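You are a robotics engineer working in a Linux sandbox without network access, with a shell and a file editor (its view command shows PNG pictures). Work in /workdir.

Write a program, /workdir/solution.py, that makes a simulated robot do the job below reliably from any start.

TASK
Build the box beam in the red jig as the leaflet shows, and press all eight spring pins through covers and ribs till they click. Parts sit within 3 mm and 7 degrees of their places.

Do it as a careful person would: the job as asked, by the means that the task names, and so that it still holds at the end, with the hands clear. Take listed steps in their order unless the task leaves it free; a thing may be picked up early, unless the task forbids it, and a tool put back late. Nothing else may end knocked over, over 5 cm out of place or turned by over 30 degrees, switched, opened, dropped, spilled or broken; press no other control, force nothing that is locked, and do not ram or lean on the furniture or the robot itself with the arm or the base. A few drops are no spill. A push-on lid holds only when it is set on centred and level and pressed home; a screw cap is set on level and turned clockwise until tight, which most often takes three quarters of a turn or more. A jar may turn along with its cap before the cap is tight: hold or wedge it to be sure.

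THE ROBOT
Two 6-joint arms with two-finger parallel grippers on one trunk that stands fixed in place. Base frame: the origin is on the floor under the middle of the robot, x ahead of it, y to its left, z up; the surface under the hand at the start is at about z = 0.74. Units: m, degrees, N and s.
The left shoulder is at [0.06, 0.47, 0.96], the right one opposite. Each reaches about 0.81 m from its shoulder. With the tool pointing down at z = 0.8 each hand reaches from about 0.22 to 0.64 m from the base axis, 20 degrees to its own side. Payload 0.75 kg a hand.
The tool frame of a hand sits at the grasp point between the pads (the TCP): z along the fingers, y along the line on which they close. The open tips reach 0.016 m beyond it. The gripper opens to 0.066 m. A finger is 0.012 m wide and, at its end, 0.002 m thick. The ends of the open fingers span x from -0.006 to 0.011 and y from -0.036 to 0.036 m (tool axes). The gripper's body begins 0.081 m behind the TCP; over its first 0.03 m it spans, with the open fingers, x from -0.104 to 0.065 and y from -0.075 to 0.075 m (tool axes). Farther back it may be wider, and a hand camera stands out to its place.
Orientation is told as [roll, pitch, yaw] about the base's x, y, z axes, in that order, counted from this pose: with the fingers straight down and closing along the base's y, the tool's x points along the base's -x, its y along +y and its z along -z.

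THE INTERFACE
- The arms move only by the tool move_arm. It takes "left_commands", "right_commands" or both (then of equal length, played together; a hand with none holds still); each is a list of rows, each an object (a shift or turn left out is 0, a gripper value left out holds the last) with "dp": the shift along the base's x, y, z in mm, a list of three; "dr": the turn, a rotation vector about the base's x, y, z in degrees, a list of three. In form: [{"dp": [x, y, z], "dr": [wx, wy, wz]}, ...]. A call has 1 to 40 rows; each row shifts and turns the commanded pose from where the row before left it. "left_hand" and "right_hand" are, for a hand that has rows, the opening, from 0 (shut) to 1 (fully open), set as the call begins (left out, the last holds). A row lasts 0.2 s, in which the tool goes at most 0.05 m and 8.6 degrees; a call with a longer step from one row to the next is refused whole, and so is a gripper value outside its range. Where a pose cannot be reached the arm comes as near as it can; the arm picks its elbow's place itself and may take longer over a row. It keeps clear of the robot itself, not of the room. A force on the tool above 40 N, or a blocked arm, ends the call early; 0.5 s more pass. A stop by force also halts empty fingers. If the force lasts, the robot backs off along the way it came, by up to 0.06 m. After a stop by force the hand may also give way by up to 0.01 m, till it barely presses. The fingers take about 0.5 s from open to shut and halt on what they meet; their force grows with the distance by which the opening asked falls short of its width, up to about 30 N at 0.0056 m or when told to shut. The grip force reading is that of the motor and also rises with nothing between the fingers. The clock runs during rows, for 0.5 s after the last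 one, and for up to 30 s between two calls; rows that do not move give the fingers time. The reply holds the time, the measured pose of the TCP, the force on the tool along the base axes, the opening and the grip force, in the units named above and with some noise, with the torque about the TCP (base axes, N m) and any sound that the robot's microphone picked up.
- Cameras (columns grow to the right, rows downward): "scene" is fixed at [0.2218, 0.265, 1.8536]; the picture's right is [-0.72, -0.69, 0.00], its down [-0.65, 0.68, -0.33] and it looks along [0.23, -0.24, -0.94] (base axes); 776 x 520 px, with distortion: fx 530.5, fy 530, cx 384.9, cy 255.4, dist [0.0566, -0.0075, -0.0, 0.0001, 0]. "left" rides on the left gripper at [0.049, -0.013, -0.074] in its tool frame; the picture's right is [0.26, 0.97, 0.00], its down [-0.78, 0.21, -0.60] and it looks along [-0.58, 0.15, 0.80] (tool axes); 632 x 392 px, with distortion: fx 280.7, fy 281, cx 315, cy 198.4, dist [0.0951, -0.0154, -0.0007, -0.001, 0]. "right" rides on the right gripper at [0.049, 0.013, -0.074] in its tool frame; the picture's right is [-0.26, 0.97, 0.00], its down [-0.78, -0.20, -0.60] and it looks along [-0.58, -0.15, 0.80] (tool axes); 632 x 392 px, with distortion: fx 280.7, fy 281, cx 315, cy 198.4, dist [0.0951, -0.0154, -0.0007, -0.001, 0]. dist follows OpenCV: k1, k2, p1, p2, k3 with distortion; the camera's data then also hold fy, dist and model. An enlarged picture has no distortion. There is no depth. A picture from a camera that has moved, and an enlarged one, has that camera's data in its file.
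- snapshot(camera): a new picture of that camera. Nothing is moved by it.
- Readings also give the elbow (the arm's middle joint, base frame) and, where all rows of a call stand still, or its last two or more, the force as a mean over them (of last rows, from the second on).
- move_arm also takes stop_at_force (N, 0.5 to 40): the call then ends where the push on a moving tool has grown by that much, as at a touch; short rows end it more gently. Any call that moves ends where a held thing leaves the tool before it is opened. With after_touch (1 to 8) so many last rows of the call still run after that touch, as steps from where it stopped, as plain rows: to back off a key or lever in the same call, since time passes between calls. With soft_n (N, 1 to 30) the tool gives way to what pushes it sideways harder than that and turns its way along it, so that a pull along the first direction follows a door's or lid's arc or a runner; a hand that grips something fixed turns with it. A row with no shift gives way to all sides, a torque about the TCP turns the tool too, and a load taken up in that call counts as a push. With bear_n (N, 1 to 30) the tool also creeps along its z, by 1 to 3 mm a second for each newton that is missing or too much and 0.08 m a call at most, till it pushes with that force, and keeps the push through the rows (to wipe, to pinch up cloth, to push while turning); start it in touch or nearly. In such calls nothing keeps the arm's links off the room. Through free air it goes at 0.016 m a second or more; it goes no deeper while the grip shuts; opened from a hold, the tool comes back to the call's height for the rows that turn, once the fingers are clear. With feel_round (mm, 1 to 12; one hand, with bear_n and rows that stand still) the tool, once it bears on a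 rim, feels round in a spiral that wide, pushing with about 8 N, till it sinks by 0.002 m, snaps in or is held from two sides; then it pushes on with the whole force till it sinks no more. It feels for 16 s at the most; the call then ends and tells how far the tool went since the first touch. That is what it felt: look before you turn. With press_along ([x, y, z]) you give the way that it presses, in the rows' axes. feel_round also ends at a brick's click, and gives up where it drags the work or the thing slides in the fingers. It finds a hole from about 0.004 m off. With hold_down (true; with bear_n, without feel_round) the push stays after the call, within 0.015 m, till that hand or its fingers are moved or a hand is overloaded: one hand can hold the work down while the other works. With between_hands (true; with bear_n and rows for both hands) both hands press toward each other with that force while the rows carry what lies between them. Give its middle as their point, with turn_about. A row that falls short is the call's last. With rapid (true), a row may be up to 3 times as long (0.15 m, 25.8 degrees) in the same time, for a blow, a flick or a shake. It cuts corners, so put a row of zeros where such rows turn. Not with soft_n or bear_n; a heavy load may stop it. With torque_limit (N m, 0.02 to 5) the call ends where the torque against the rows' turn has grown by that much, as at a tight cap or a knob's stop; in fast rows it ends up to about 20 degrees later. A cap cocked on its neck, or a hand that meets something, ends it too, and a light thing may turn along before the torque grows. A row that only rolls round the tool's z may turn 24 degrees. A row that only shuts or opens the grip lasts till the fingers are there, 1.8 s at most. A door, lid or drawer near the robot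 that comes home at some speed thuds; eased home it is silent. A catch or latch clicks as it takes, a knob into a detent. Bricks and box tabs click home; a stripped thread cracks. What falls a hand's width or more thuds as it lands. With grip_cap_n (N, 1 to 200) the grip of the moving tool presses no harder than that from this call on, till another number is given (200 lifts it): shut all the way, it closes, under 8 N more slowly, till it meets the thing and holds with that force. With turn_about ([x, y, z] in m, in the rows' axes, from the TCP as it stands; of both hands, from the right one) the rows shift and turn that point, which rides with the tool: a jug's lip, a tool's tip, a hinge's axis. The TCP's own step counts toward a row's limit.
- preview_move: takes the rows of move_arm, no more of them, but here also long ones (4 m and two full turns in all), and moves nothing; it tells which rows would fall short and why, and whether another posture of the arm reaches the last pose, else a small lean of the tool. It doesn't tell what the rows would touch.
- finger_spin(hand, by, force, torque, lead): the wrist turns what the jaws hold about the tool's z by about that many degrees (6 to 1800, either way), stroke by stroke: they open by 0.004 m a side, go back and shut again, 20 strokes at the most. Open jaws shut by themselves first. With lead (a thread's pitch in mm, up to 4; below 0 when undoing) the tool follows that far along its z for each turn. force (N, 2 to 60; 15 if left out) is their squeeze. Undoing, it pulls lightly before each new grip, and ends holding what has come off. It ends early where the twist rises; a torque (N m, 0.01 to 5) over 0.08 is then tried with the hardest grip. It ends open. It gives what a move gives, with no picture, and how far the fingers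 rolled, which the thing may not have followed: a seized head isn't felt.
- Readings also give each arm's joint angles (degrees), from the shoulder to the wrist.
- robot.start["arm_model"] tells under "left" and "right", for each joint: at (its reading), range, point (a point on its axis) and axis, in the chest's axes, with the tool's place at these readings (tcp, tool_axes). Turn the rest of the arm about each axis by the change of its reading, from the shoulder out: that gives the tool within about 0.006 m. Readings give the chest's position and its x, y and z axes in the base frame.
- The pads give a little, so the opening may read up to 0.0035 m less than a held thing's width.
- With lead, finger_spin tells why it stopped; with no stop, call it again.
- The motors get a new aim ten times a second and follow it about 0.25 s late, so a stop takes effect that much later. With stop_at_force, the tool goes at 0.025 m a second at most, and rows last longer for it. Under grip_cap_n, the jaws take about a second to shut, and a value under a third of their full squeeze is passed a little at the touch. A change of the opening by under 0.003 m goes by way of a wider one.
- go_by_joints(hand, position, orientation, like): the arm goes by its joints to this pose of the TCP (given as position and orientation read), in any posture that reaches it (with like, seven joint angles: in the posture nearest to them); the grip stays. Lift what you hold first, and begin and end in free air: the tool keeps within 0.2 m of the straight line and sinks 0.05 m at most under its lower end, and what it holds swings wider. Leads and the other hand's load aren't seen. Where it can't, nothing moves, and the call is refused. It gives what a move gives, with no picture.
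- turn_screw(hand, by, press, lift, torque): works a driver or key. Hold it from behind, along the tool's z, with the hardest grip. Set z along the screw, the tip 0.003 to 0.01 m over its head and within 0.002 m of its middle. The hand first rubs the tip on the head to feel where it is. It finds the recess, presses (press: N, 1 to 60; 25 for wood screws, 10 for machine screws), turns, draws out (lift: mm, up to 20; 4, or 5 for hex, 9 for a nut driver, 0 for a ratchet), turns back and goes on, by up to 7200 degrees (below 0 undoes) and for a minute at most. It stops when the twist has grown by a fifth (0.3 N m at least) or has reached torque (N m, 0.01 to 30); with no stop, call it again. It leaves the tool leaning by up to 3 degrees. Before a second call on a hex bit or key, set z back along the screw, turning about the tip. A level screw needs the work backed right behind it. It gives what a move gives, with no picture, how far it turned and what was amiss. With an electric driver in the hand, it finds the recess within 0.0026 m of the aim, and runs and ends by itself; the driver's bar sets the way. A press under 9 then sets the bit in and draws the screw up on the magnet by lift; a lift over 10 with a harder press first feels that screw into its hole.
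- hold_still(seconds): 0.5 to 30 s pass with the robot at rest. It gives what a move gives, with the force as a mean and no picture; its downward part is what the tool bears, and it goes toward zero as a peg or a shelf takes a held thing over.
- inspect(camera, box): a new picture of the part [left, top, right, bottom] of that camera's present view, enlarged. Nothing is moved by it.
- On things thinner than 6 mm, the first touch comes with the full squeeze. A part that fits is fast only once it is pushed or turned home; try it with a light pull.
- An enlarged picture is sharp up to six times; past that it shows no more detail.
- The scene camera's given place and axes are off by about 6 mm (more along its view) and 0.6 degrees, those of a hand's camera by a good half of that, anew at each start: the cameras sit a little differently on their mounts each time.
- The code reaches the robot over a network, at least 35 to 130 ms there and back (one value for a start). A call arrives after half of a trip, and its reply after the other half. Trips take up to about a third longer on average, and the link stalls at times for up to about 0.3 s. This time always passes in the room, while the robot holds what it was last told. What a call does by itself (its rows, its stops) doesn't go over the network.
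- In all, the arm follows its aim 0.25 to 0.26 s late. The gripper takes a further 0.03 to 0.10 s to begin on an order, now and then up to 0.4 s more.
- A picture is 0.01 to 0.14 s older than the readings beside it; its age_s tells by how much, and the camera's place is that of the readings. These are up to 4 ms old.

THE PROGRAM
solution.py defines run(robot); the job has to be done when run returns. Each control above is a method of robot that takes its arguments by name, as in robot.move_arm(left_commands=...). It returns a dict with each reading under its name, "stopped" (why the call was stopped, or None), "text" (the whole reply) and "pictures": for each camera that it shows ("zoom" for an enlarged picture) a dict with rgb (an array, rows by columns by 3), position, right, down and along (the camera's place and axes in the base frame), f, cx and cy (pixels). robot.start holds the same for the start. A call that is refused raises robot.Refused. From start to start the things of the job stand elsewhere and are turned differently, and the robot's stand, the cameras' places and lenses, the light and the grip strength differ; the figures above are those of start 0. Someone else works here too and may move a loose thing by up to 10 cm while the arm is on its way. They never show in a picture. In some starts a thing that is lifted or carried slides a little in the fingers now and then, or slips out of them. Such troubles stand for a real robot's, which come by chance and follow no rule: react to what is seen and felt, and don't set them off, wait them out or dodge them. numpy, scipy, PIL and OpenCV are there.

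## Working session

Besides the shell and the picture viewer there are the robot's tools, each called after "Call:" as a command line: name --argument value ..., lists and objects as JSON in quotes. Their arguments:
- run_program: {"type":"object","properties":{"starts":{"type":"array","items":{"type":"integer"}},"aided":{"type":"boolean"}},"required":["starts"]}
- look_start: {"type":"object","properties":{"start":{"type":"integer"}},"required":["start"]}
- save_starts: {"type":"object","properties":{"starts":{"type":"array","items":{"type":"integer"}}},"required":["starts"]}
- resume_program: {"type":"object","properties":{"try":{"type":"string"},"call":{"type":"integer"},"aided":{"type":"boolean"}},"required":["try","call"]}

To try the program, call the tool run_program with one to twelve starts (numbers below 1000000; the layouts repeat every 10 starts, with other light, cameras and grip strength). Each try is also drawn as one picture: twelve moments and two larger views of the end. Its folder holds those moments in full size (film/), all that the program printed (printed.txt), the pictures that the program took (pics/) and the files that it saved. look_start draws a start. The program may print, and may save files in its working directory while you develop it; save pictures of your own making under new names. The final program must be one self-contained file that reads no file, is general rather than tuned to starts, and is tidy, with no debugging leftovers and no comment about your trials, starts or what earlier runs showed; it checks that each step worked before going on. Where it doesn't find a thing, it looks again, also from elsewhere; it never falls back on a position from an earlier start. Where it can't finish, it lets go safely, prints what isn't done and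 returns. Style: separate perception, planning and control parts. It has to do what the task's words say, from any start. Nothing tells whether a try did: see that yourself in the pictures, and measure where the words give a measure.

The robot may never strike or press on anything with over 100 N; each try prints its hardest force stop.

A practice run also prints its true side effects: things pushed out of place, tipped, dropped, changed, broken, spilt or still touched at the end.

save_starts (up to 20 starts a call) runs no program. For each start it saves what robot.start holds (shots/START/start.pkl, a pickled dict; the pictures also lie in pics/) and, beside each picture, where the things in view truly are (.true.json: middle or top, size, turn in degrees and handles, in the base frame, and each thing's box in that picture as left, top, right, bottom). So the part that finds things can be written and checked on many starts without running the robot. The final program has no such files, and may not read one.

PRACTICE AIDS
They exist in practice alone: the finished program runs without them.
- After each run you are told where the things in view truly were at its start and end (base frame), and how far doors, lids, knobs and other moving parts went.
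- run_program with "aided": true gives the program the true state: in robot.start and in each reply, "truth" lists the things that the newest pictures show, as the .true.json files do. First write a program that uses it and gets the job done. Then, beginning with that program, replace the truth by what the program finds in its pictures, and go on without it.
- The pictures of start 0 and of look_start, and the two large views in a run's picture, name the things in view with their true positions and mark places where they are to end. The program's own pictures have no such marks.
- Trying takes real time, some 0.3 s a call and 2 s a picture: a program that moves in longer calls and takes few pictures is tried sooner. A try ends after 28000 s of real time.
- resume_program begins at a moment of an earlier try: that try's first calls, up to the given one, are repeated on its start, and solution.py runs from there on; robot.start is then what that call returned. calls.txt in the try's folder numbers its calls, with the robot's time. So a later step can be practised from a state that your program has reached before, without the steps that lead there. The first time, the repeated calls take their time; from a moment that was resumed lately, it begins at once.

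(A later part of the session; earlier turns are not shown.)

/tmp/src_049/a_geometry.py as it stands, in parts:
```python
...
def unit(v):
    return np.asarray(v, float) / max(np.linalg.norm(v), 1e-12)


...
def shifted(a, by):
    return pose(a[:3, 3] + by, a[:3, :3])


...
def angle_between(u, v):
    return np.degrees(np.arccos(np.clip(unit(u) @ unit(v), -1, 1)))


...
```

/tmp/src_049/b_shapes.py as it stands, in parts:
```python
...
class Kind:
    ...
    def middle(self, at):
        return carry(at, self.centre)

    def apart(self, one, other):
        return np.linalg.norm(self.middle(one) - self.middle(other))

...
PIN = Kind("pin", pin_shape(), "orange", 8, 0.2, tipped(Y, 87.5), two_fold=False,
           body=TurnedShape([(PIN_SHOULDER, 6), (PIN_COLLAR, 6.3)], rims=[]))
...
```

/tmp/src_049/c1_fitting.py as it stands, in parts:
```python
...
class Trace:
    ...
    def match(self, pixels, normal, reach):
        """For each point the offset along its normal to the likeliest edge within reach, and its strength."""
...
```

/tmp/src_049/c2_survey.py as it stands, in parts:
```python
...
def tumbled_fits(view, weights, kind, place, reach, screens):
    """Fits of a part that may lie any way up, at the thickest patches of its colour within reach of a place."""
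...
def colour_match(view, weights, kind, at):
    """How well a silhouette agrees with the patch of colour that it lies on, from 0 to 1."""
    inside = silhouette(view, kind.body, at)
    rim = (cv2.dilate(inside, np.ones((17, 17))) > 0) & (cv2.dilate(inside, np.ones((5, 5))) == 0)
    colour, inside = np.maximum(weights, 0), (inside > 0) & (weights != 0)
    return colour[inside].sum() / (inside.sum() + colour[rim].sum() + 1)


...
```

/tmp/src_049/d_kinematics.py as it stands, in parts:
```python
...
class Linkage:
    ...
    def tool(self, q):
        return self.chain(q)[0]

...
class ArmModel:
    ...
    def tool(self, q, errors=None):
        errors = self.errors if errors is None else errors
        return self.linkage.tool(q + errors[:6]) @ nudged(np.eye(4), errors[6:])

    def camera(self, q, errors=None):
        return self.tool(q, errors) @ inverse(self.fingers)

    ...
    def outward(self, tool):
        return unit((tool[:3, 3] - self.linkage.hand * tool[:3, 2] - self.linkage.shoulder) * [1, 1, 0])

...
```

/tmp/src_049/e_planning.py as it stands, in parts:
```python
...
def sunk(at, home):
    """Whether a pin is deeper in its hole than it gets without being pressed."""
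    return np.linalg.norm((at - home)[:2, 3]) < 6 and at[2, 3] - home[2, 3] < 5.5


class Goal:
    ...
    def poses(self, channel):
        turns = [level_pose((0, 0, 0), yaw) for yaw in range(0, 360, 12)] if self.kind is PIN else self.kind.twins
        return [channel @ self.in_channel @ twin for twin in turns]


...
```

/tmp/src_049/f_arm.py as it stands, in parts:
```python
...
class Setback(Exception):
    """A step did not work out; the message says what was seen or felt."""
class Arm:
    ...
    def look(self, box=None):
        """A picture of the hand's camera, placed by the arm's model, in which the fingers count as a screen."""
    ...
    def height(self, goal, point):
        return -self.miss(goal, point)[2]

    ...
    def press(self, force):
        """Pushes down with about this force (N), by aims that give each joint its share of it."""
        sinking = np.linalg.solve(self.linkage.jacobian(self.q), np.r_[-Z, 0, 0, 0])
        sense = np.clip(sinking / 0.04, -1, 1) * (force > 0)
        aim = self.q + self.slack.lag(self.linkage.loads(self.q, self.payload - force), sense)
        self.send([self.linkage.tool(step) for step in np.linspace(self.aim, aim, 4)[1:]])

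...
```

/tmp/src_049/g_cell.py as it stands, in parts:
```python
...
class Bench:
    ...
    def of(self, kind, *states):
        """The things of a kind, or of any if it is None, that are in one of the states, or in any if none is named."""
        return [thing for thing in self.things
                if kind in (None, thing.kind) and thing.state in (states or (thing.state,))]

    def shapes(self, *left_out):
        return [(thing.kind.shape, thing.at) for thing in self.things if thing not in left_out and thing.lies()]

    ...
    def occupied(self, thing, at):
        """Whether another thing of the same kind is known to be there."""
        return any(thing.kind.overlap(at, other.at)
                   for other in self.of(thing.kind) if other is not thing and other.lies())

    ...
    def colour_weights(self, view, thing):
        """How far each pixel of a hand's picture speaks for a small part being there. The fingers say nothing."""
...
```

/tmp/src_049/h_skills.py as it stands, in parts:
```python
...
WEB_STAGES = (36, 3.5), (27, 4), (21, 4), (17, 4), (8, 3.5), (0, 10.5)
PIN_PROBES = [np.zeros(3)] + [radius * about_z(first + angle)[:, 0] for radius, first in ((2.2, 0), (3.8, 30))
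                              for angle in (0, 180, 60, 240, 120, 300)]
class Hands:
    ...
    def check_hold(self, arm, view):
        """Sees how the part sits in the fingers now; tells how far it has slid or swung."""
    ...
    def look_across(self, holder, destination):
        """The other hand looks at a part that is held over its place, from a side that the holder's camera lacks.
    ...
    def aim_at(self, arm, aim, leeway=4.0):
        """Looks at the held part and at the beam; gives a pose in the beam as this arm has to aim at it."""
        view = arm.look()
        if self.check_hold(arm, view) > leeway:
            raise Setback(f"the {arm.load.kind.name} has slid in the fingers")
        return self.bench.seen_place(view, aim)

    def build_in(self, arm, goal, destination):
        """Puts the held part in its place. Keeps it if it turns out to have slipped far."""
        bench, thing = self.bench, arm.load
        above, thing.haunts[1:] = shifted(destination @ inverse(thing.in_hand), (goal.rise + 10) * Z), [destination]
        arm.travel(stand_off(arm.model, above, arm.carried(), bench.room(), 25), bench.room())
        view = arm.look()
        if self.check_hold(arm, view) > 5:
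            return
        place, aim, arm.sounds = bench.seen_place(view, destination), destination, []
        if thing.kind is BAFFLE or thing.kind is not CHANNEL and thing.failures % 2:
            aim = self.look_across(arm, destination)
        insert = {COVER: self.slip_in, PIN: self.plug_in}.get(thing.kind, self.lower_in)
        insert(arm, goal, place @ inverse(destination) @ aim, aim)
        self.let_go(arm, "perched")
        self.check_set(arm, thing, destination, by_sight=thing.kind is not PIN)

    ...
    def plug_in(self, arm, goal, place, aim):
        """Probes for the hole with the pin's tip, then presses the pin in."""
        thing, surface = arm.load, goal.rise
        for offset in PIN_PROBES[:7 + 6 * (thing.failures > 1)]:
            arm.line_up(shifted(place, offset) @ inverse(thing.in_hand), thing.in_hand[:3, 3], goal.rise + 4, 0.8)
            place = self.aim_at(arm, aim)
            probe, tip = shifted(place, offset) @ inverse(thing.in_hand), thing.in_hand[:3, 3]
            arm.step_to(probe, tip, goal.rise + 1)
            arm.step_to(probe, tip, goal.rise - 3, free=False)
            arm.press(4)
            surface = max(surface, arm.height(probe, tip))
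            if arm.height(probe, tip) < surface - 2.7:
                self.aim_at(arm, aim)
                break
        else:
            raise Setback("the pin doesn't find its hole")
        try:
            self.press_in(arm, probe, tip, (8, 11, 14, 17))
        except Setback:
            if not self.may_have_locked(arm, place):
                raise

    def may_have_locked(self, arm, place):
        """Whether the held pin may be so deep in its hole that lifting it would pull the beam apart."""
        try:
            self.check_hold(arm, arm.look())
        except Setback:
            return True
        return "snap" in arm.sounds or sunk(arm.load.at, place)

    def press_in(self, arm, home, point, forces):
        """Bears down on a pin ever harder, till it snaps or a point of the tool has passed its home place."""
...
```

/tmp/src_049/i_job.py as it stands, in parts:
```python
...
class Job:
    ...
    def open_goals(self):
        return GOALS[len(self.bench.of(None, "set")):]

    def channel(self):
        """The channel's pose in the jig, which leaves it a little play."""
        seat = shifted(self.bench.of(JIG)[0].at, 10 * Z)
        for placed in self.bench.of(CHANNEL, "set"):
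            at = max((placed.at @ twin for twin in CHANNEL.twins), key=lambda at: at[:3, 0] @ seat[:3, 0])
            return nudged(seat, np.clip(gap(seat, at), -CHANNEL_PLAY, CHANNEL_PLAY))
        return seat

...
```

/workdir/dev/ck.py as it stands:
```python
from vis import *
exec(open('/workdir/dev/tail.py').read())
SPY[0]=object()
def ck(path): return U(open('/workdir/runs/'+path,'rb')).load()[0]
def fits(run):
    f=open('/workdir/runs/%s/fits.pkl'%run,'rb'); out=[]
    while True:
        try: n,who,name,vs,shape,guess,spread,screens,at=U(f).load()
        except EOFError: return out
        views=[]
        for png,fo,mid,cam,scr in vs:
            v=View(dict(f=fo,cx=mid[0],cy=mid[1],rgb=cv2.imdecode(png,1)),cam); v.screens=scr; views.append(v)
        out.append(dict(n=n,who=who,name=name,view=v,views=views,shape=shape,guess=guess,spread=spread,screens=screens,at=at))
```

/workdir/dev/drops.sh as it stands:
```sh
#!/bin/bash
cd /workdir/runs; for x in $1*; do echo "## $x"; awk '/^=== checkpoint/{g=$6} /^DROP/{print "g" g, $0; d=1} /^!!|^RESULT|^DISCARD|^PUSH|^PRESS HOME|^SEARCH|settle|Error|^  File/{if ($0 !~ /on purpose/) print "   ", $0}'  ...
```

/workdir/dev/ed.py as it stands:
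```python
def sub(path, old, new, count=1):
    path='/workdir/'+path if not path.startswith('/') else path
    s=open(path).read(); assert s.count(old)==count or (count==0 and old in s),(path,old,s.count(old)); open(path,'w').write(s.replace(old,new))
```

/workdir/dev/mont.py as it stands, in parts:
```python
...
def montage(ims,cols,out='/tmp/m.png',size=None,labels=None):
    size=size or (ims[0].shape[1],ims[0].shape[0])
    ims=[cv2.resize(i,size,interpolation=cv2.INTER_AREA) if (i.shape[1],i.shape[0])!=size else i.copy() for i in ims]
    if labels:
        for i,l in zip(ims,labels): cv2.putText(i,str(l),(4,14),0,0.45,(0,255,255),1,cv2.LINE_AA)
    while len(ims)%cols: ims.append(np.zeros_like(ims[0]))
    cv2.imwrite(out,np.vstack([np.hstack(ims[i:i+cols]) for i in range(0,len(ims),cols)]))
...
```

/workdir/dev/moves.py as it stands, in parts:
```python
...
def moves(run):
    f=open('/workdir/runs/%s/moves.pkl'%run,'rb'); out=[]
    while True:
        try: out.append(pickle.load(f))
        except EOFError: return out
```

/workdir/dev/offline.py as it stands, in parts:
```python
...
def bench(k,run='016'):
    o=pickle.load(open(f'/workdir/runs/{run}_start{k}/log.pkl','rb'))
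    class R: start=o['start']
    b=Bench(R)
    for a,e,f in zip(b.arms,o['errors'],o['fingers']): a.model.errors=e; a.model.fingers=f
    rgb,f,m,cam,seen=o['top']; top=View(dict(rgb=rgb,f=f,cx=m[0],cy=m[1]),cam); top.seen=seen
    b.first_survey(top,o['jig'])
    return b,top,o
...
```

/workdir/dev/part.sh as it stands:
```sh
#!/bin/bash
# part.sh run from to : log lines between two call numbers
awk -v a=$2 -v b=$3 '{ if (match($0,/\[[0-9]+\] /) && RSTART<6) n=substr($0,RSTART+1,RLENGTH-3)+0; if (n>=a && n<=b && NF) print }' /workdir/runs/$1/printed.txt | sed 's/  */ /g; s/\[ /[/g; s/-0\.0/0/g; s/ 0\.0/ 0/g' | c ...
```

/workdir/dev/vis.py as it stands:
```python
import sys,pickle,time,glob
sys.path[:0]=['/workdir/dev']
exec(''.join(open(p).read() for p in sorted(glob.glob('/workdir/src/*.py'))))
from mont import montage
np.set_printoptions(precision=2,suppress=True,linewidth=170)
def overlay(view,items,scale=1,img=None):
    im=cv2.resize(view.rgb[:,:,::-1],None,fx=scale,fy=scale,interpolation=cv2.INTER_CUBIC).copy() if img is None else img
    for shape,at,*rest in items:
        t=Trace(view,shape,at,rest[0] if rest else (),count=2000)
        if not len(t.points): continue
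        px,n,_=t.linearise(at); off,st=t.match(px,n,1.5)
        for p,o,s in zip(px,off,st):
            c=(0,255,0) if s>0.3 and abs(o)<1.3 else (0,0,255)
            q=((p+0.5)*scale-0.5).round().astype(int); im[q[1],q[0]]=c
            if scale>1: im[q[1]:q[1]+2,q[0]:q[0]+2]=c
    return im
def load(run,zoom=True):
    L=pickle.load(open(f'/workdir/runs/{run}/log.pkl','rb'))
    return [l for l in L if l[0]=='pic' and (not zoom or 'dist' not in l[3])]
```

```bash
cd /workdir && ls runs/049_start94 | tr '\n' ' ' | cut -c1-1500; cat dev/mont.py; python3 - <<'E'
import sys; sys.path.insert(0,'/workdir/dev')
import cv2,numpy as np
ims=[cv2.imread('/workdir/runs/049_start94/v%d.jpg'%n) for n in (846,859,875,879)]
ims=[cv2.resize(i,None,fx=0.75,fy=0.75) for i in ims]
cv2.imwrite('/tmp/m.jpg',np.vstack([np.hstack(ims[:2]),np.hstack(ims[2:])]))
E
```

```text
calls.txt ck_124.pkl ck_157.pkl ck_200.pkl ck_247.pkl ck_279.pkl ck_325.pkl ck_376.pkl ck_407.pkl ck_440.pkl ck_48.pkl ck_494.pkl ck_526.pkl ck_559.pkl ck_608.pkl ck_657.pkl ck_708.pkl ck_71.pkl ck_754.pkl film film.png fits.pkl moves.pkl pics printed.txt solution.py v051.jpg v057.jpg v059.jpg v063.jpg v069.jpg v071.jpg v076.jpg v082.jpg v100.jpg v1011.jpg v1013.jpg v1015.jpg v1017.jpg v1021.jpg v1024.jpg v1026.jpg v1028.jpg v1030.jpg v1033.jpg v1038.jpg v1041.jpg v1043.jpg v1045.jpg v1047.jpg v1050.jpg v1053.jpg v1056.jpg v1059.jpg v106.jpg v1062.jpg v1078.jpg v1080.jpg v1082.jpg v1084.jpg v1088.jpg v109.jpg v1091.jpg v1093.jpg v1095.jpg v1098.jpg v1101.jpg v1106.jpg v1109.jpg v1111.jpg v1113.jpg v1115.jpg v1118.jpg v1121.jpg v1124.jpg v1127.jpg v113.jpg v1130.jpg v1146.jpg v1148.jpg v1150.jpg v1152.jpg v1156.jpg v1159.jpg v1161.jpg v1163.jpg v1166.jpg v1169.jpg v1174.jpg v1177.jpg v1179.jpg v1181.jpg v1183.jpg v1186.jpg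 v1189.jpg v1192.jpg v1195.jpg v1198.jpg v1214.jpg v1216.jpg v1218.jpg v122.jpg v1220.jpg v1224.jpg v1227.jpg v1229.jpg v1231.jpg v1233.jpg v1236.jpg v124.jpg v1241.jpg v1244.jpg v1246.jpg v1248.jpg v1250.jpg v1253.jpg v1256.jpg v1259.jpg v1262.jpg v1265.jpg v127.jpg v133.jpg v136.jpg v146.jpg v155.jpg v157.jpg v159.jpg v165.jpg v167.jpg v177.jpg v183.jpg v185.jpg v189.jpg v198.jpg v200.jpg v205.jpg v211.jpg v214.jpg v224.jpg v230.jpg v232.jpg v236.jpg v245.jpg v247.jpg v251.jpg v257.jpg v259.jpg v261.jpg v264.jpg v268.jpg v277.jpg v279.jpg v281.jpg v287.jpg 
import sys,cv2,numpy as np,os
def montage(ims,cols,out='/tmp/m.png',size=None,labels=None):
    size=size or (ims[0].shape[1],ims[0].shape[0])
    ims=[cv2.resize(i,size,interpolation=cv2.INTER_AREA) if (i.shape[1],i.shape[0])!=size else i.copy() for i in ims]
    if labels:
        for i,l in zip(ims,labels): cv2.putText(i,str(l),(4,14),0,0.45,(0,255,255),1,cv2.LINE_AA)
    while len(ims)%cols: ims.append(np.zeros_like(ims[0]))
    cv2.imwrite(out,np.vstack([np.hstack(ims[i:i+cols]) for i in range(0,len(ims),cols)]))
if __name__=='__main__':
    cols=int(sys.argv[1]); out=sys.argv[2]; fs=sys.argv[3:]
    montage([cv2.imread(f) for f in fs],cols,out,labels=[os.path.basename(f) for f in fs])
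```

View /tmp/m.jpg

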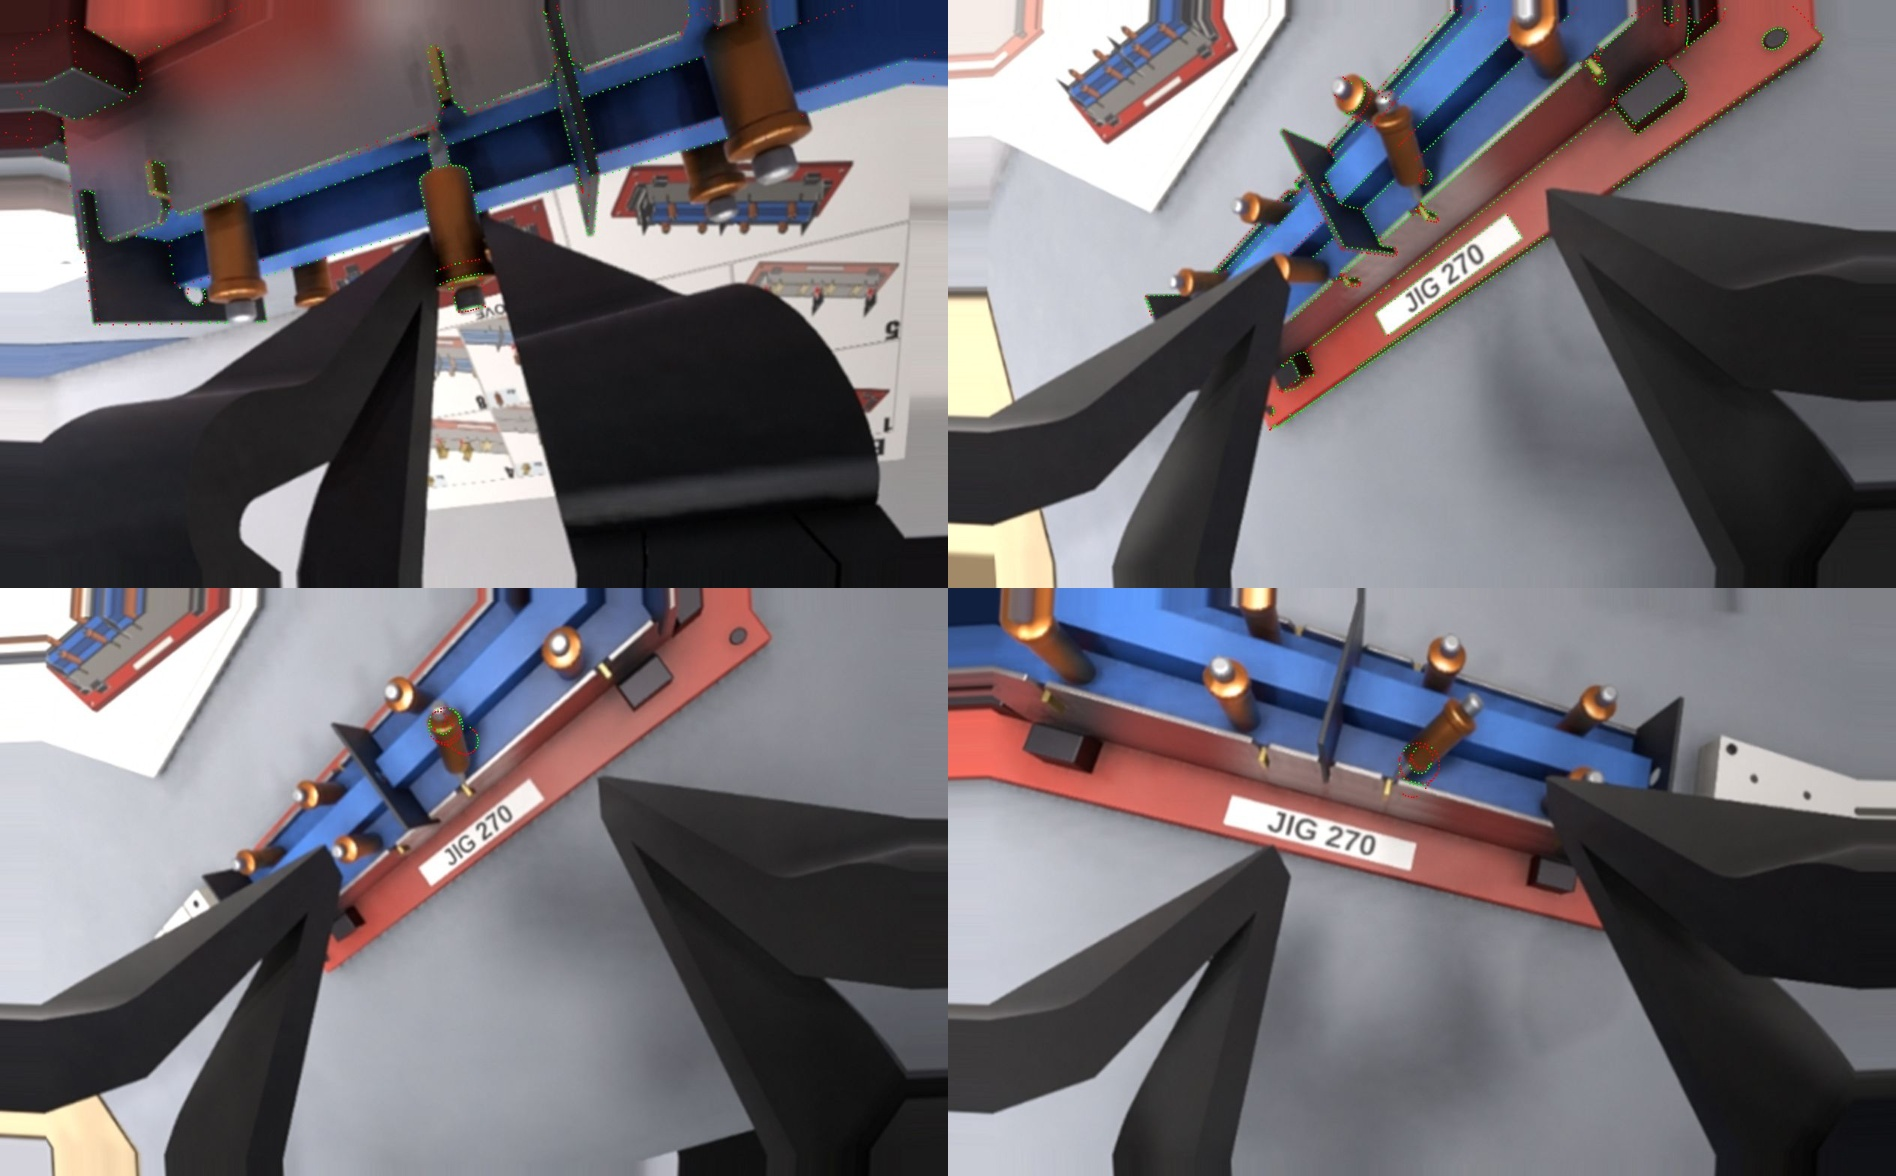

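```bash
cd /workdir && dev/part.sh 049_start92 590 623 | grep -v 'glide\|seen_pl\|LEANING\|step h20' | tail -40; echo; dev/part.sh 049_start95 480 519 | grep -v 'glide\|seen_pl\|LEANING\|step h20' | tail -40
```

```text
 [591] step h16 [0.1 -0.2 14.7] rot 0.9
 [592] hold #0 0.63/0.51 0.64/0.52 d [0.1 0 0 0 0 0]
 [593] step h13 [0.7 0.2 13.6] rot 0.7
 [594] step h9 [1.9 1.1 13.5] rot 0.6
 [595] press 4 at [509.9 -124.2 838.1] F [-0.8 -0.3 6.2] w 12.5
 [598] step h16 [-0.7 0.5 15.5] rot 0.4
 [601] step h16 [1.5 0.8 17.1] rot 0.4
 [604] step h16 [0.6 -0.3 16.1] rot 1.1
 [605] hold #0 0.63/0.54 0.64/0.55 d [0.1 0 0 0 0 0]
 [606] step h13 [0.8 0.3 13.1] rot 1.0
 [607] step h9 [0.7 0.7 10.3] rot 0.5
 [608] press 4 at [512.4 -122.3 835.1] F [-4.0 -3.8 9.1] w 12.5
 [609] hold #0 0.59/0.49 0.61/0.50 d [0.1 0 0 0 0 0]
 [610] press 8 at [513.2 -122.3 835.0] F [-1.7 -3.2 9.2] w 12.5
 [611] press 11 at [513.5 -122.4 834.9] F [1.9 2.2 11.8] w 12.5
 [612] press 14 at [513.8 -122.1 834.4] F [-2.9 -3.0 17.4] w 12.5
 [613] press 17 at [514.7 -121.7 834.3] F [-3.8 -5.1 22.6] w 12.5
 [614] press 0 at [514.8 -121.4 834.4] F [-0.5 -3.1 -0.4] w 12.5
 [615] grip 32 -> 31.6 force 0.1
 [620] look_at [522. -128. 803.] from [-60. -164. 149.]
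 [620] set #2 05/0.01 0.11/0.04 0.20/0.16 d [-9.0 9.7 29.4 -5.8 -9.2 2.9]
 [622] look_at [522. -128. 803.] from [39. -72. 214.]
 [622] set #1 06/0.02 0.11/0.06 0.10/0.05 d [4.0 0.9 9.1 -1.6 6.5 0]
!! [622] the pin is not seen in its place
the pin is not seen in its place
SURVEY pin[608 -60 746] pin[580 -221 747] pin[576 -401 746] pin[688 -269 746]
PICK pin [576. -401. 746.] by right t15L o65.0 w45.0 sk[0 0] cost 2.0 final False

 [480] step h16 [-0.6 0.2 15.1] rot 0.1
 [481] hold #0 0.57/0.50 0.58/0.49 d [0.1 0 0 0 0 0]
 [482] step h13 [-1.1 0.1 12.2] rot 0.8
 [483] step h9 [-0.2 -0.9 9.8] rot 0.9
 [484] press 4 at [518.9 149.1 833.5] F [-0.9 0 5.9] w 12.8
 [487] step h16 [-0.9 -1.1 15.7] rot 0.9
 [490] step h16 [1.7 -0.6 15.5] rot 0.4
 [493] step h16 [0.3 -0.5 15.8] rot 1.1
 [494] hold #0 0.57/0.51 0.58/0.50 d [0.1 0 0 0 0 0]
 [495] step h13 [0.3 -1.3 13.1] rot 0.3
 [496] step h9 [1.6 -1.4 13.1] rot 0.6
 [497] press 4 at [515.1 150.5 836.2] F [1.7 -1.9 5.8] w 12.8
 [500] step h16 [0.4 0 16.1] rot 0.6
 [501] hold #0 0.53/0.44 0.57/0.47 d [-0.3 0.2 0 0.2 0.3 0]
 [502] step h13 [0.2 0.6 12.5] rot 1.1
 [503] step h9 [0.8 -0.1 9.5] rot 1.0
 [504] press 4 at [519.7 151.5 833.3] F [0.0 0.4 6.9] w 12.8
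 [505] hold #0 0.55/0.45 0.58/0.44 d [0.0 0.1 0.1 0.1 0.1 0]
 [506] press 8 at [520.1 151.5 833.2] F [1.2 -0.4 8.7] w 12.8
 [507] press 11 at [520.1 151.5 833.1] F [1.9 -3.1 11.7] w 12.8
 [508] press 14 at [520.0 152.0 830.7] F [0.8 2.2 14.2] w 12.8
 [509] press 17 at [520.5 151.6 830.7] F [4.3 -4.0 21.2] w 12.9
 [510] press 0 at [520.3 150.9 830.6] F [1.4 -0.8 -3.9] w 12.8
 [511] grip 32 -> 31.7 force 0.1
 [516] look_at [527. 152. 803.] from [-68. 163. 149.]
 [516] set #1 03/0.01 0.11/0.07 0.13/0.08 d [-2.5 7.4 -0.8 -13.2 -5.1 0]
 [518] look_at [527. 152. 803.] from [27. 55. 159.]
 [518] set #2 06/0.03 0.10/0.05 0.20/0.12 d [-7.3 20.8 -0.7 -13.4 -4.9 -1.1]
!! [518] the pin is not seen in its place
the pin is not seen in its place
SURVEY pin[383 297 746] pin[273 53 746] pin[409 -196 746] pin[607 138 746] pin[289 -85 746] pin[488 -141 746] pin[676 -133 746] pin[445 -120 746]
PICK pin [289. -85. 746.] by left t28H o32 w12 sk[0 0] cost 1.2 final False
```

```bash
cd /workdir && dev/part.sh 049_start107 812 852 | grep -v 'glide\|seen_pl\|LEANING\|step h20' | tail -45; echo; dev/part.sh 049_start98 655 690 | grep -v 'glide\|seen_pl\|LEANING\|step h20' | tail -40
```

```text
 [812] grip 0 -> 12.8 force 31.1
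 [814] hold #1 0.42/0.36 0.63/0.47 d [-1.9 -0.3 -1.1 2.0 0.8 2.4]
BUILD IN pin [-94. 16.5 30.3] by right t50L bend 80
 [816] hold #0 0.60/0.52 0.63/0.55 d [0.3 -0.1 -0.3 0 -0.1 0]
 [819] step h16 [1.0 1.2 16.6] rot 0.5
 [822] step h16 [0.2 0.5 16.1] rot 0.8
 [823] hold #0 0.62/0.53 0.63/0.55 d [0.1 0 -0.1 0.1 0 0]
 [824] step h13 [-0.3 0 12.3] rot 0.7
 [825] step h9 [-0.3 -0.3 10.1] rot 0.8
 [826] press 4 at [533.0 -181.6 826.8] F [2.6 2.8 5.2] w 12.8
 [827] hold #0 0.60/0.53 0.61/0.55 d [0 0 0 0.1 0.1 0]
 [828] press 8 at [531.0 -181.7 823.7] F [1.4 1.9 5.6] w 12.8
 [829] press 11 at [529.7 -181.4 821.8] F [0.7 -0.3 11.0] w 12.8
 [830] press 14 at [527.5 -180.3 817.2] F [1.9 1.8 12.7] w 10.5
!! [830] the pin slides aside
 [831] press 0 at [527.5 -180.4 817.0] F [6.5 6.2 -2.2] w 10.5
 [832] hold #1 08/0.04 0.43/0.39 0.49/0.49 d [4.1 -1.2 3.9 -0.1 -2.2 0]
 [833] grip 32 -> 31.7 force 0.1
 [838] look_at [544. -184. 803.] from [-58. -116. 110.]
 [838] set #1 0.40/0.32 0.50/0.44 0.50/0.44 d [1.2 0.1 3.5 0 -0.5 0.1]
 [840] look_at [544. -184. 803.] from [-89. -26. 141.]
 [840] set #0 0.43/0.37 0.49/0.45 0.49/0.44 d [0.8 0 2.4 -0.2 1.1 0]
!! [840] the pin isn't home
the pin isn't home
SURVEY pin[485 -66 748]
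PRESS HOME [0.8 0 2.4 -1.2 0.5 -108.0]

 [655] hold #1 0.38/0.30 0.50/0.37 0.54/0.36 d [-0.1 1.9 -1.1 -0.3 -0.4 -2.3]
BUILD IN pin [-94. -16.5 30.3] by right t47L bend 54
 [657] hold #0 0.58/0.55 0.59/0.55 d [0.3 0.1 -0.2 0.1 -0.3 0]
 [660] step h16 [0.3 0.4 16.3] rot 0.1
 [661] hold #0 0.54/0.49 0.56/0.50 d [0.2 -0.1 -0.1 0 -0.2 0]
 [662] step h13 [-0.7 -1.1 11.7] rot 0.1
 [663] step h9 [-0.4 -1.2 10.5] rot 0.2
 [664] press 4 at [563.7 -85.4 832.9] F [1.2 1.8 2.2] w 13.0
 [665] hold #0 0.50/0.44 0.55/0.45 d [0.1 0 -0.1 0.1 -0.1 0]
 [666] press 8 at [562.7 -85.0 829.7] F [-2.8 -3.1 7.3] w 13.1
 [667] press 11 at [562.1 -84.4 827.9] F [-0.5 -0.9 10.9] w 13.1
 [668] press 14 at [560.5 -83.3 822.1] F [2.2 3.6 12.7] w 13.2
 [669] press 0 at [560.4 -83.5 821.9] F [2.6 2.5 -2.9] w 13.0
 [670] grip 16 -> 16.0 force 0.1
 [675] look_at [572. -85. 803.] from [-58. -165. 149.]
 [675] set #1 0.35/0.30 0.44/0.40 0.48/0.42 d [0.7 0 2.8 -0.5 0.8 0.1]
 [677] look_at [572. -85. 803.] from [30. -52. 159.]
 [677] set #1 0.34/0.28 0.44/0.41 0.46/0.40 d [0.5 -0.4 3.4 -1.5 -0.1 0.2]
!! [677] the pin isn't home
the pin isn't home
SURVEY pin[656 -126 746] pin[646 -300 746] pin[497 73 752]
PRESS HOME [0.5 -0.4 3.4 -1.1 -1.4 -95.8]
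```

```bash
cd /workdir/dev && cat > t_probe.py <<'E'
from ck import *
import re,os
rows=[]
for d in sorted(glob.glob('/workdir/runs/04[2-9]_start*')):
    run=os.path.basename(d)
    if not os.path.exists(d+'/moves.pkl'): continue
    cks=sorted(glob.glob(d+'/ck_*.pkl'),key=lambda p:int(p.split('_')[-1][:-4]))
    try: job=ck(run+'/'+os.path.basename(cks[0]))
    except Exception as e: print(run,e); continue
    M={}; f=open(d+'/moves.pkl','rb')
    while True:
        try: m=pickle.load(f); M[m['n']]=m
        except EOFError: break
    models={a.side:a.model for a in job.bench.arms}
    cur=None; h9=None
    for l in open(d+'/printed.txt'):
        l=re.sub(r'\s+',' ',l)
        if l.startswith('BUILD IN pin'): cur=dict(run=run,head=l[13:].strip(),probes=[],end='?',press=[]); rows.append(cur); h9=None
        elif cur is None: continue
        elif (m:=re.match(r' \[(\d+)\] step h9 \[(.*)\]',l)): h9=(int(m[1]),np.array(m[2].split(),float))
        elif (m:=re.match(r' \[(\d+)\] press (\d+) ',l)) and h9:
            n=int(m[1]); mod=models[M[n]['side']]
            h=h9[1][2]+mod.tool(M[n]['q'])[2,3]-mod.tool(M[h9[0]]['q'])[2,3]
            if m[2]=='4': cur['probes'].append((h9[1][:2],h)); cur['n']=n
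            elif m[2]!='0': cur['press'].append(h)
        elif 'snap' in l: cur['end']='snap'
        elif l.startswith('!!'): cur['end']+=' '+l[9:40]; cur=None if 'slides aside' not in l else cur
        elif l.startswith('==='): cur=None
pickle.dump(rows,open('/tmp/probes.pkl','wb'))
import collections
print(len(rows),collections.Counter(len(r['probes']) for r in rows))
hit=np.array([r['probes'][-1][1] for r in rows if r['end'].startswith('snap')]); print('hit',np.sort(hit)[[0,len(hit)//4,len(hit)//2,3*len(hit)//4]],np.sort(hit)[-14:])
miss=np.sort([p[1] for r in rows for p in r['probes'][:-1]]); print('miss',miss.round(1))
for r in rows:
    if r['probes'] and (len(r['probes'])>1 or r['end']!='snap'): print(r['run'][2:].replace('_start','/'),r['n'],re.sub(r'\[ ','[',r['head']).replace(' 30.3',''),' '.join('%.1f'%p[1] for p in r['probes']),'|',' '.join('%.1f'%p for p in r['press']),r['end'])
E
python3 t_probe.py
```

```text
152 Counter({1: 116, 2: 15, 4: 9, 0: 8, 3: 4})
hit [5.71 7.5  7.91 8.37] [ 8.6   8.69  8.7   8.7   8.75  8.77  8.82  8.84  8.88  8.9   8.92  9.93  9.97 10.72]
miss [ 9.   9.1  9.1  9.1  9.1  9.2  9.2  9.3  9.4  9.5  9.8  9.8 10.  10.  10.  10.  10.2 10.2 10.3 10.3 10.3 10.3 10.3 10.4 10.5 10.5 10.5 10.6 10.6 10.7 10.8 10.8 10.9
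 11.  11.1 11.1 11.2 11.4 11.5 11.6 12.1 12.7 13.  13.  13.  13.3 13.5 13.6 13.7 14.6]
2/60 539 [94. -16.5] by left t47L bend 82 8.4 | 5.7 3.9 0.7 0.4 ? the pin isn't home 
2/61 656 [34. 16.5] by right t56L bend 49 7.4 | 4.2 2.7 -3.4 ? the pin isn't home 
2/61 771 [-34. -16.5] by right t48L bend 62 8.5 | 4.5 2.6 -2.3 ? the pin isn't home 
2/61 827 [-94. 16.5] by right t59H bend 77 7.3 |  ? the pin has slid in the fingers
2/62 588 [34. -16.5] by right t54L bend 55 6.7 |  ? the pin has slid in the fingers
2/62 728 [-94. -16.5] by right t46L bend 77 10.3 6.9 | 3.9 2.0 -1.9 snap
2/62 809 [-94. 16.5] by right t74L bend 78 10.2 7.4 | 4.5 3.0 -1.6 snap
2/62 893 [-34. 16.5] by right t48L bend 70 10.0 8.2 | 4.3 2.8 -1.7 snap
2/66 580 [94. 16.5] by left t47L bend 81 10.5 7.4 | 4.4 2.5 -1.6 snap
2/66 740 [-34. -16.5] by left t49L bend 67 8.6 |  ? the pin has slid in the fingers
3/63 599 [94. 16.5] by left t47L bend 77 9.1 9.1 12.1 8.8 | 6.2 4.1 0.3 snap
3/63 694 [-94. -16.5] by right t47L bend 66 10.0 10.6 13.3 10.1 | 9.9 9.2 7.2 ? the pin slides aside 
3/65 646 [-34. -16.5] by left t50L bend 61 10.2 7.2 | 4.5 2.2 -1.8 snap
3/68 621 [94. 16.5] by right t65L bend 37 9.5 9.1 13.0 10.0 | 7.3 4.9 0.7 snap
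3/69 512 [94. -16.5] by left t49L bend 64 13.0 7.4 | 4.4 1.8 -2.0 snap
3/69 692 [-34. -16.5] by right t46L bend 45 11.4 8.0 | 4.4 3.1 -1.6 snap
8/82 841 [94. -16.5] by right t48L bend 39 11.1 7.8 | 4.7 2.7 -1.2 snap
8/82 1042 [94. 16.5] by left t68H bend 56 8.0 | 7.8 7.2 6.7 6.1 ?  the pin isn't home 
9/101 494 [94. -16.5] by left t53L bend 74 9.1 9.3 9.8 8.7 | 6.4 4.9 0.9 snap
9/101 716 [-94. 16.5] by right t53L bend 78 11.2 9.0 10.9 8.6 | 4.8 2.9 -1.6 snap
9/107 826 [-94. 16.5] by right t50L bend 80 7.7 | 4.6 2.7 -1.9 ? the pin slides aside  the pin isn't home 
9/92 608 [-94. -16.5] by right t54L bend 82 9.2 10.5 13.5 10.3 | 10.2 10.1 9.6 9.5 ? the pin is not seen in its plac
9/92 784 [-94. 16.5] by right t48L bend 85 10.8 8.0 | 5.2 3.2 -1.2 snap
9/94 487 [94. -16.5] by left t46L bend 51 11.5 8.5 | 5.0 3.2 -0.7 snap
9/94 700 [-34. -16.5] by right t47L bend 64 10.3 7.9 | 6.3 3.8 2.1 -1.9 snap
9/94 845 [-34. 16.5] by right t48L bend 72 9.4 14.6 11.7 | 11.8 11.7 11.6 11.1 ? the pin is not seen in its plac
9/95 504 [94. -16.5] by left t49L bend 82 10.0 9.8 13.0 9.5 | 9.3 9.2 6.9 6.8 ? the pin is not seen in its plac
9/95 843 [-94. -16.5] by right t47L bend 46 9.2 7.8 | 5.0 2.5 -1.7 snap
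9/96 769 [34. 16.5] by left t47L bend 68 10.5 10.4 10.3 7.1 | 5.3 2.9 -1.4 snap
9/96 834 [-94. -16.5] by left t47L bend 41 12.7 9.9 | 9.9 9.6 8.8 -3.0 snap
9/96 914 [-34. -16.5] by left t48L bend 55 10.7 10.8 13.5 |  ? the pin has slid in the fingers
9/96 1035 [-94. 16.5] by left t48L bend 55 10.3 10.0 8.3 | 4.6 2.4 -2.1 snap
9/98 482 [94. -16.5] by left t48L bend 62 11.1 8.4 | 5.5 3.3 -3.9 snap
9/98 572 [94. 16.5] by right t65L bend 37 11.6 10.3 10.6 8.3 | 8.2 7.9 -4.9 snap
9/98 664 [-94. -16.5] by right t47L bend 54 8.0 | 4.7 2.9 -2.9 ? the pin isn't home 
9/99 482 [94. -16.5] by left t50H bend 63 9.1 |  ? the pin has slid in the fingers
9/99 519 [94. -16.5] by left t34H bend 53 13.7 13.6 10.7 | 8.1 6.1 1.7 snap
9/99 554 [34. -16.5] by right t52L bend 30 11.0 6.0 | 4.2 -1.1 snap
```

```bash
cd /workdir/dev && python3 - <<'E'
import re
s=open('t_probe.py').read()
s=s.replace("if m[2]=='4': cur['probes'].append((h9[1][:2],h)); cur['n']=n","if m[2]=='4':\n                cam=mod.camera(M[n]['q'])[:3,3]; t=mod.tool(M[n]['q']); cur['probes'].append((h9[1][:2],h,(t[:3,3]-30*Z-cam),t[:3,2],mod.outward(t))); cur['n']=n")
s=s[:s.index('for r in rows:\n    if r')]
s+='''
from scipy.optimize import minimize
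from scipy.stats import ncx2
D=[]
for r in rows:
    for k,p in enumerate(r['probes']):
        last=k==len(r['probes'])-1
        if last and r['press']: hit=r['press'][0]<8.15
        elif last: continue
        elif p[1]>9.7: hit=False
        else: continue
        D.append((p[0]+PIN_PROBES[k][:2],hit,unit(p[2]*[1,1,0])[:2],unit(p[3]*[1,1,0])[:2],p[4][:2],p[1],k))
print(len(D),sum(d[1] for d in D))
O=np.array([d[0] for d in D]); H=np.array([d[1] for d in D])
for name,A in (('x',np.tile([1.,0],(len(D),1))),('sight',np.array([d[2] for d in D])),('tool',np.array([d[3] for d in D])),('outward',np.array([d[4] for d in D]))):
    B=A[:,::-1]*[-1,1]
    def nll(p):
        e=O-p[0]*A-p[1]*B; s=abs(p[2])+0.05
        P=ncx2.cdf((p[3]/s)**2,2,(e**2).sum(1)/s**2).clip(0.01,0.99)
        return -(np.log(P[H]).sum()+np.log(1-P[~H]).sum())
    r=minimize(nll,[0,0,1,2.2],method='Nelder-Mead'); print(name,r.x,r.fun,'no bias',minimize(lambda p:nll(np.r_[0,0,p]),[1,2.2],method='Nelder-Mead').fun)
first=np.array([d[6]==0 for d in D]); print('first-probe offsets: hit',O[first&H].mean(0),O[first&H].std(0),'miss',O[first&~H].mean(0),O[first&~H].std(0))
'''
open('t_probe2.py','w').write(s)
E
python3 t_probe2.py | tail -7
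```

```text
 11.  11.1 11.1 11.2 11.4 11.5 11.6 12.1 12.7 13.  13.  13.  13.3 13.5 13.6 13.7 14.6]
179 132
x [0.91 0.1  0.81 2.17] 78.46162216520851 no bias 86.50369219583227
sight [1.07 0.07 0.69 2.08] 72.81122960698463 no bias 86.50369219583227
tool [ 0.95 -0.    0.76  2.1 ] 76.94064641156123 no bias 86.50369219583227
outward [-1.81 -0.71  1.42  4.34] 83.06480981023537 no bias 86.50369219583227
first-probe offsets: hit [0.57 0.02] [0.58 0.7 ] miss [1.08 0.  ] [0.78 1.39]
```

```bash
cd /workdir && cat > /tmp/e3.py <<'E'
import sys; sys.path.insert(0,'/workdir/dev')
from ed import sub
G,H,J,E='/workdir/src/g_cell.py','/workdir/src/h_skills.py','/workdir/src/i_job.py','/workdir/src/e_planning.py'
sub(H,'''            aim = self.look_across(arm, destination)
''','''            aim = self.look_across(arm, destination)
        elif thing.kind is PIN:
            aim = shifted(destination, PIN_LEAD * unit((destination - view.camera)[:3, 3] * [1, 1, 0]))
''')
sub(H,'''PIN_PROBES = [''','''PIN_LEAD = 1.0  # a held pin looks this much farther from its hand's camera than it is
PIN_PROBES = [''')
sub(H,'''        """Probes for the hole with the pin's tip, then presses the pin in."""
        thing, surface = arm.load, goal.rise
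''','''        """Probes for the hole with the pin's tip, then presses the pin in. A pin that stays out isn't let go."""
        thing = arm.load
''')
sub(H,'''            arm.press(4)
            surface = max(surface, arm.height(probe, tip))
            if arm.height(probe, tip) < surface - 2.7:
                self.aim_at(arm, aim)
                break
        else:
            raise Setback("the pin doesn't find its hole")
        try:
            self.press_in(arm, probe, tip, (8, 11, 14, 17))
        except Setback:
            if not self.may_have_locked(arm, place):
                raise

    def may_have_locked(self, arm, place):
        """Whether the held pin may be so deep in its hole that lifting it would pull the beam apart."""
        try:
            self.check_hold(arm, arm.look())
        except Setback:
            return True
        return "snap" in arm.sounds or sunk(arm.load.at, place)
''','''            arm.press(4)
            arm.press(8)
            if arm.height(probe, tip) < goal.rise - 3:
                break
        else:
            raise Setback("the pin doesn't find its hole")
        with contextlib.suppress(Setback):
            self.press_in(arm, probe, tip, (11, 14, 17))
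        if not ("snap" in arm.sounds or self.may_have_locked(arm, place)):
            raise Setback("the pin doesn't go in")

    def may_have_locked(self, arm, place):
        """Whether the held pin may be so deep in its hole that lifting it would pull the beam apart."""
        try:
            self.check_hold(arm, arm.look())
        except Setback:
            return True
        return sunk(arm.load.at, place)
''')
E
python3 /tmp/e3.py; head -30 src/a_geometry.py; grep -n 'def sunk' -B4 -A4 src/e_planning.py; dev/part.sh 049_start99 474 530 | grep -v 'glide\|seen_pl\|LEANING\|step h20'; dev/part.sh 049_start96 905 932 | grep -v 'glide\|seen_pl\|LEANING\|step h20'
```

```text
"""Builds the box beam in the red jig: channel, ribs, baffles, covers and spring pins.

Lengths are millimetres and angles degrees unless a name says otherwise. A pose is a 4 x 4 matrix.
The file has four parts: geometry, perception, planning and control; the job itself comes last.
"""
import functools
import itertools
import re

import cv2
import numpy as np
from scipy.spatial import ConvexHull
from scipy.spatial.transform import Rotation

cv2.setNumThreads(1)

# ======================================================================================
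# GEOMETRY: poses and the shapes of the things
# ======================================================================================

X, Y, Z = np.eye(3)
TABLE = 740.0
POINTING_DOWN = np.diag([-1.0, 1.0, -1.0])


def unit(v):
    return np.asarray(v, float) / max(np.linalg.norm(v), 1e-12)


def turn(vector):
599-def stands_in_hole(at, home):
600-    return np.linalg.norm((at - home)[:2, 3]) < 3 and at[2, 3] - home[2, 3] < 11 and angle_between(at[:3, 2], Z) < 12
601-
602-
603:def sunk(at, home):
604-    """Whether a pin is deeper in its hole than it gets without being pressed."""
605-    return np.linalg.norm((at - home)[:2, 3]) < 6 and at[2, 3] - home[2, 3] < 5.5
606-
607-
 [475] hold #0 0.53/0.49 0.56/0.52 d [0.2 -0.1 0 0 -0.1 0]
 [478] step h16 [0.3 -0.7 15.8] rot 0.5
 [479] hold #0 0.49/0.46 0.51/0.48 d [-0.1 -0.1 -0.1 0 0.1 0]
 [480] step h13 [0.4 -1.2 13.4] rot 0.7
 [481] step h9 [1.6 -1.1 10.4] rot 0.3
 [482] press 4 at [561.9 103.9 830.3] F [-1.8 1.1 4.3] w 12.9
 [485] step h16 [0.2 0.3 15.5] rot 0.4
 [486] hold #1 0.46/0.43 0.51/0.48 d [11.5 0.4 -1.3 0.9 -15.5 0.1]
!! [486] the pin has slid in the fingers
the pin has slid in the fingers
 [488] hold #0 0.47/0.43 0.56/0.51 d [0.1 0 -0.1 0 -0.1 0]
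BUILD IN pin [94. -16.5 30.3] by left t34H bend 53
 [492] hold #0 0.48/0.45 0.52/0.46 d [0.0 0.1 -0.1 0 0 0]
 [498] look_across 0.61/0.53 n124 d [1.2 12.3 4.5 15.1 2.3 0.1]
 [501] step h16 [-0.2 0.7 15.5] rot 1.0
 [502] hold #0 0.54/0.50 0.58/0.53 d [0 0 -0.1 -0.1 0 0]
 [503] step h13 [0.6 -0.4 13.3] rot 1.1
 [504] step h9 [1.6 -2.0 13.8] rot 0.5
 [505] press 4 at [572.0 113.8 833.2] F [1.3 -0.5 6.0] w 12.9
 [508] step h16 [-0.4 0.4 15.8] rot 0.9
 [509] hold #0 0.51/0.47 0.57/0.52 d [0.0 -0.1 -0.1 -0.1 0 0]
 [510] step h13 [0.2 -0.8 13.6] rot 0.9
 [511] step h9 [1.5 -2.2 13.7] rot 0.6
 [512] press 4 at [574.2 113.6 833.1] F [0.8 0.9 6.3] w 12.9
 [515] step h16 [-0.4 0.3 15.6] rot 0.8
 [516] hold #0 0.53/0.49 0.59/0.54 d [0 -0.1 -0.1 -0.1 0 0]
 [517] step h13 [0.8 -0.7 14.5] rot 0.7
 [518] step h9 [1.8 -1.8 11.2] rot 0.4
 [519] press 4 at [570.3 114.0 830.0] F [-0.2 1.7 5.9] w 12.9
 [520] hold #0 0.51/0.46 0.54/0.47 d [0.0 -0.1 0 0 0 0]
 [521] press 8 at [569.8 114.3 827.4] F [2.3 0 8.1] w 12.9
 [522] press 11 at [569.8 114.4 825.3] F [3.2 -0.1 11.3] w 12.9
 [523] move_arm: heard: snap
 [523] press 14 at [569.8 115.2 821.0] F [0.2 0.8 14.7] w 12.9
 [524] press 0 at [569.8 115.1 821.3] F [-8.6 2.7 0.7] w 12.9
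 [525] grip 32 -> 31.8 force 0
=== checkpoint call 526 (goal 11) t=1241 cpu=126
PICK pin [352. -375. 746.] by right t34H o32 w12 sk[0 0] cost 3.1 final True
 [530] resting_fit 0.44/0.39 n101 d [1.4 -2.0 -0.3 0.1 0 1.0]
 [530] resting_fit 0.32/0.24 n99 d [1.1 -1.1 -0.2 -0.3 0 -0.3]
 [905] step h13 [-1.6 -0.3 10.8] rot 0.8
 [906] step h9 [-1.7 -0.2 10.8] rot 1.0
 [907] press 4 at [560.8 75.2 834.4] F [2.9 -3.0 4.4] w 12.6
 [910] step h16 [0.4 0.1 14.6] rot 1.0
 [911] hold #0 0.49/0.46 0.51/0.45 0.52/0.44 d [0.1 0 0 0 -0.1 0]
 [912] step h13 [1.5 -1.3 13.6] rot 0.6
 [913] step h9 [3.0 -1.1 13.5] rot 0.8
 [914] press 4 at [560.0 74.9 837.1] F [3.4 -3.0 4.4] w 12.6
 [917] step h16 [0.4 0.8 15.3] rot 0.3
 [920] step h16 [-1.0 -0.6 13.9] rot 0.6
 [923] step h16 [-0.7 1.0 15.7] rot 1.1
 [926] step h16 [-0.2 0.2 16.6] rot 1.0
 [927] hold #1 0.47/0.39 0.52/0.45 0.54/0.45 d [-1.4 0.2 -0.5 -0.3 4.0 0.2]
!! [927] the pin has slid in the fingers
the pin has slid in the fingers
 [929] hold #0 0.45/0.42 0.43/0.40 0.44/0.42 d [-0.2 0 0 -0.1 0.1 0]
BUILD IN pin [-34. -16.5 30.3] by left t51L bend 57
 [931] hold #0 0.50/0.49 0.50/0.47 0.51/0.47 d [-0.1 0 0 0 0.2 0]
```

```bash
cd /workdir/dev && cat > t_94.py <<'E'
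from ck import *
import ck as _ck
for nm in ('fit_shape','likeliest_fit'): setattr(_ck,nm,{'fit_shape':_ck._fit,'likeliest_fit':_ck._lik}[nm])
import vis
vis.fit_shape=_ck._fit
job=ck('049_start94/ck_754.pkl'); b=job.bench
th=b.of(PIN,'loose')[0]; th.state='lost'
dest=job.open_goals()[0].poses(job.channel())[0]; th.haunts=[dest]; th.at=dest
seen=set(); ims=[]
for f in fits('049_start94'):
    if f['who']=='leaning_fits' and f['n'] in (875,879,881,910,915,918,924) and f['n'] not in seen:
        seen.add(f['n']); v=f['view']; place=np.r_[dest[:2,3],770]
        w=b.colour_weights(v,th)
        F=tumbled_fits(v,w,PIN,place,200,b.shapes(th))
        for x in F: x.merit+=max(colour_match(v,w,PIN,x.at)-0.4,0)/4
        F.sort(key=lambda x:-x.merit)
        print(f['n'],len(F),' | '.join('%.2f(%.2f/%.2f n%d) %s t%.0f occ%d'%(x.merit,x.support,x.firmness,x.points,PIN.middle(x.at).round(),angle_between(x.at[:3,2],Z),b.occupied(th,x.at)) for x in F[:3]))
        im=overlay(v,[(PIN.shape,x.at,b.shapes(th)) for x in F[:1]],1); im2=np.dstack([np.clip(w*120+100,0,255).astype(np.uint8)]*3)
        ims+=[im,im2]
montage(ims[:8],2,'/tmp/m.png')
E
python3 t_94.py
```

```text
875 0 
879 4 0.22(0.18/0.11 n73) [502. -86. 804.] t18 occ0 | 0.20(0.16/0.08 n63) [504. -88. 808.] t165 occ0 | 0.19(0.12/0.06 n42) [500. -84. 804.] t112 occ0
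881 0 
910 5 0.17(0.11/0.05 n36) [501. -93. 805.] t161 occ0 | 0.14(0.09/0.04 n45) [499. -91. 803.] t28 occ0 | 0.13(0.07/0.02 n30) [498. -91. 803.] t113 occ0
915 10 0.27(0.20/0.14 n14) [ 487. -110.  786.] t78 occ0 | 0.26(0.18/0.17 n20) [ 488. -110.  786.] t48 occ0 | 0.22(0.16/0.12 n42) [495. -93. 802.] t98 occ0
918 9 0.31(0.21/0.18 n26) [525. -97. 792.] t17 occ0 | 0.29(0.18/0.17 n22) [ 528. -100.  797.] t159 occ0 | 0.27(0.16/0.15 n22) [526. -98. 792.] t67 occ0
924 8 0.24(0.18/0.08 n45) [504. -89. 811.] t168 occ0 | 0.23(0.18/0.08 n53) [503. -89. 807.] t75 occ0 | 0.22(0.14/0.09 n51) [502. -88. 807.] t19 occ0
```

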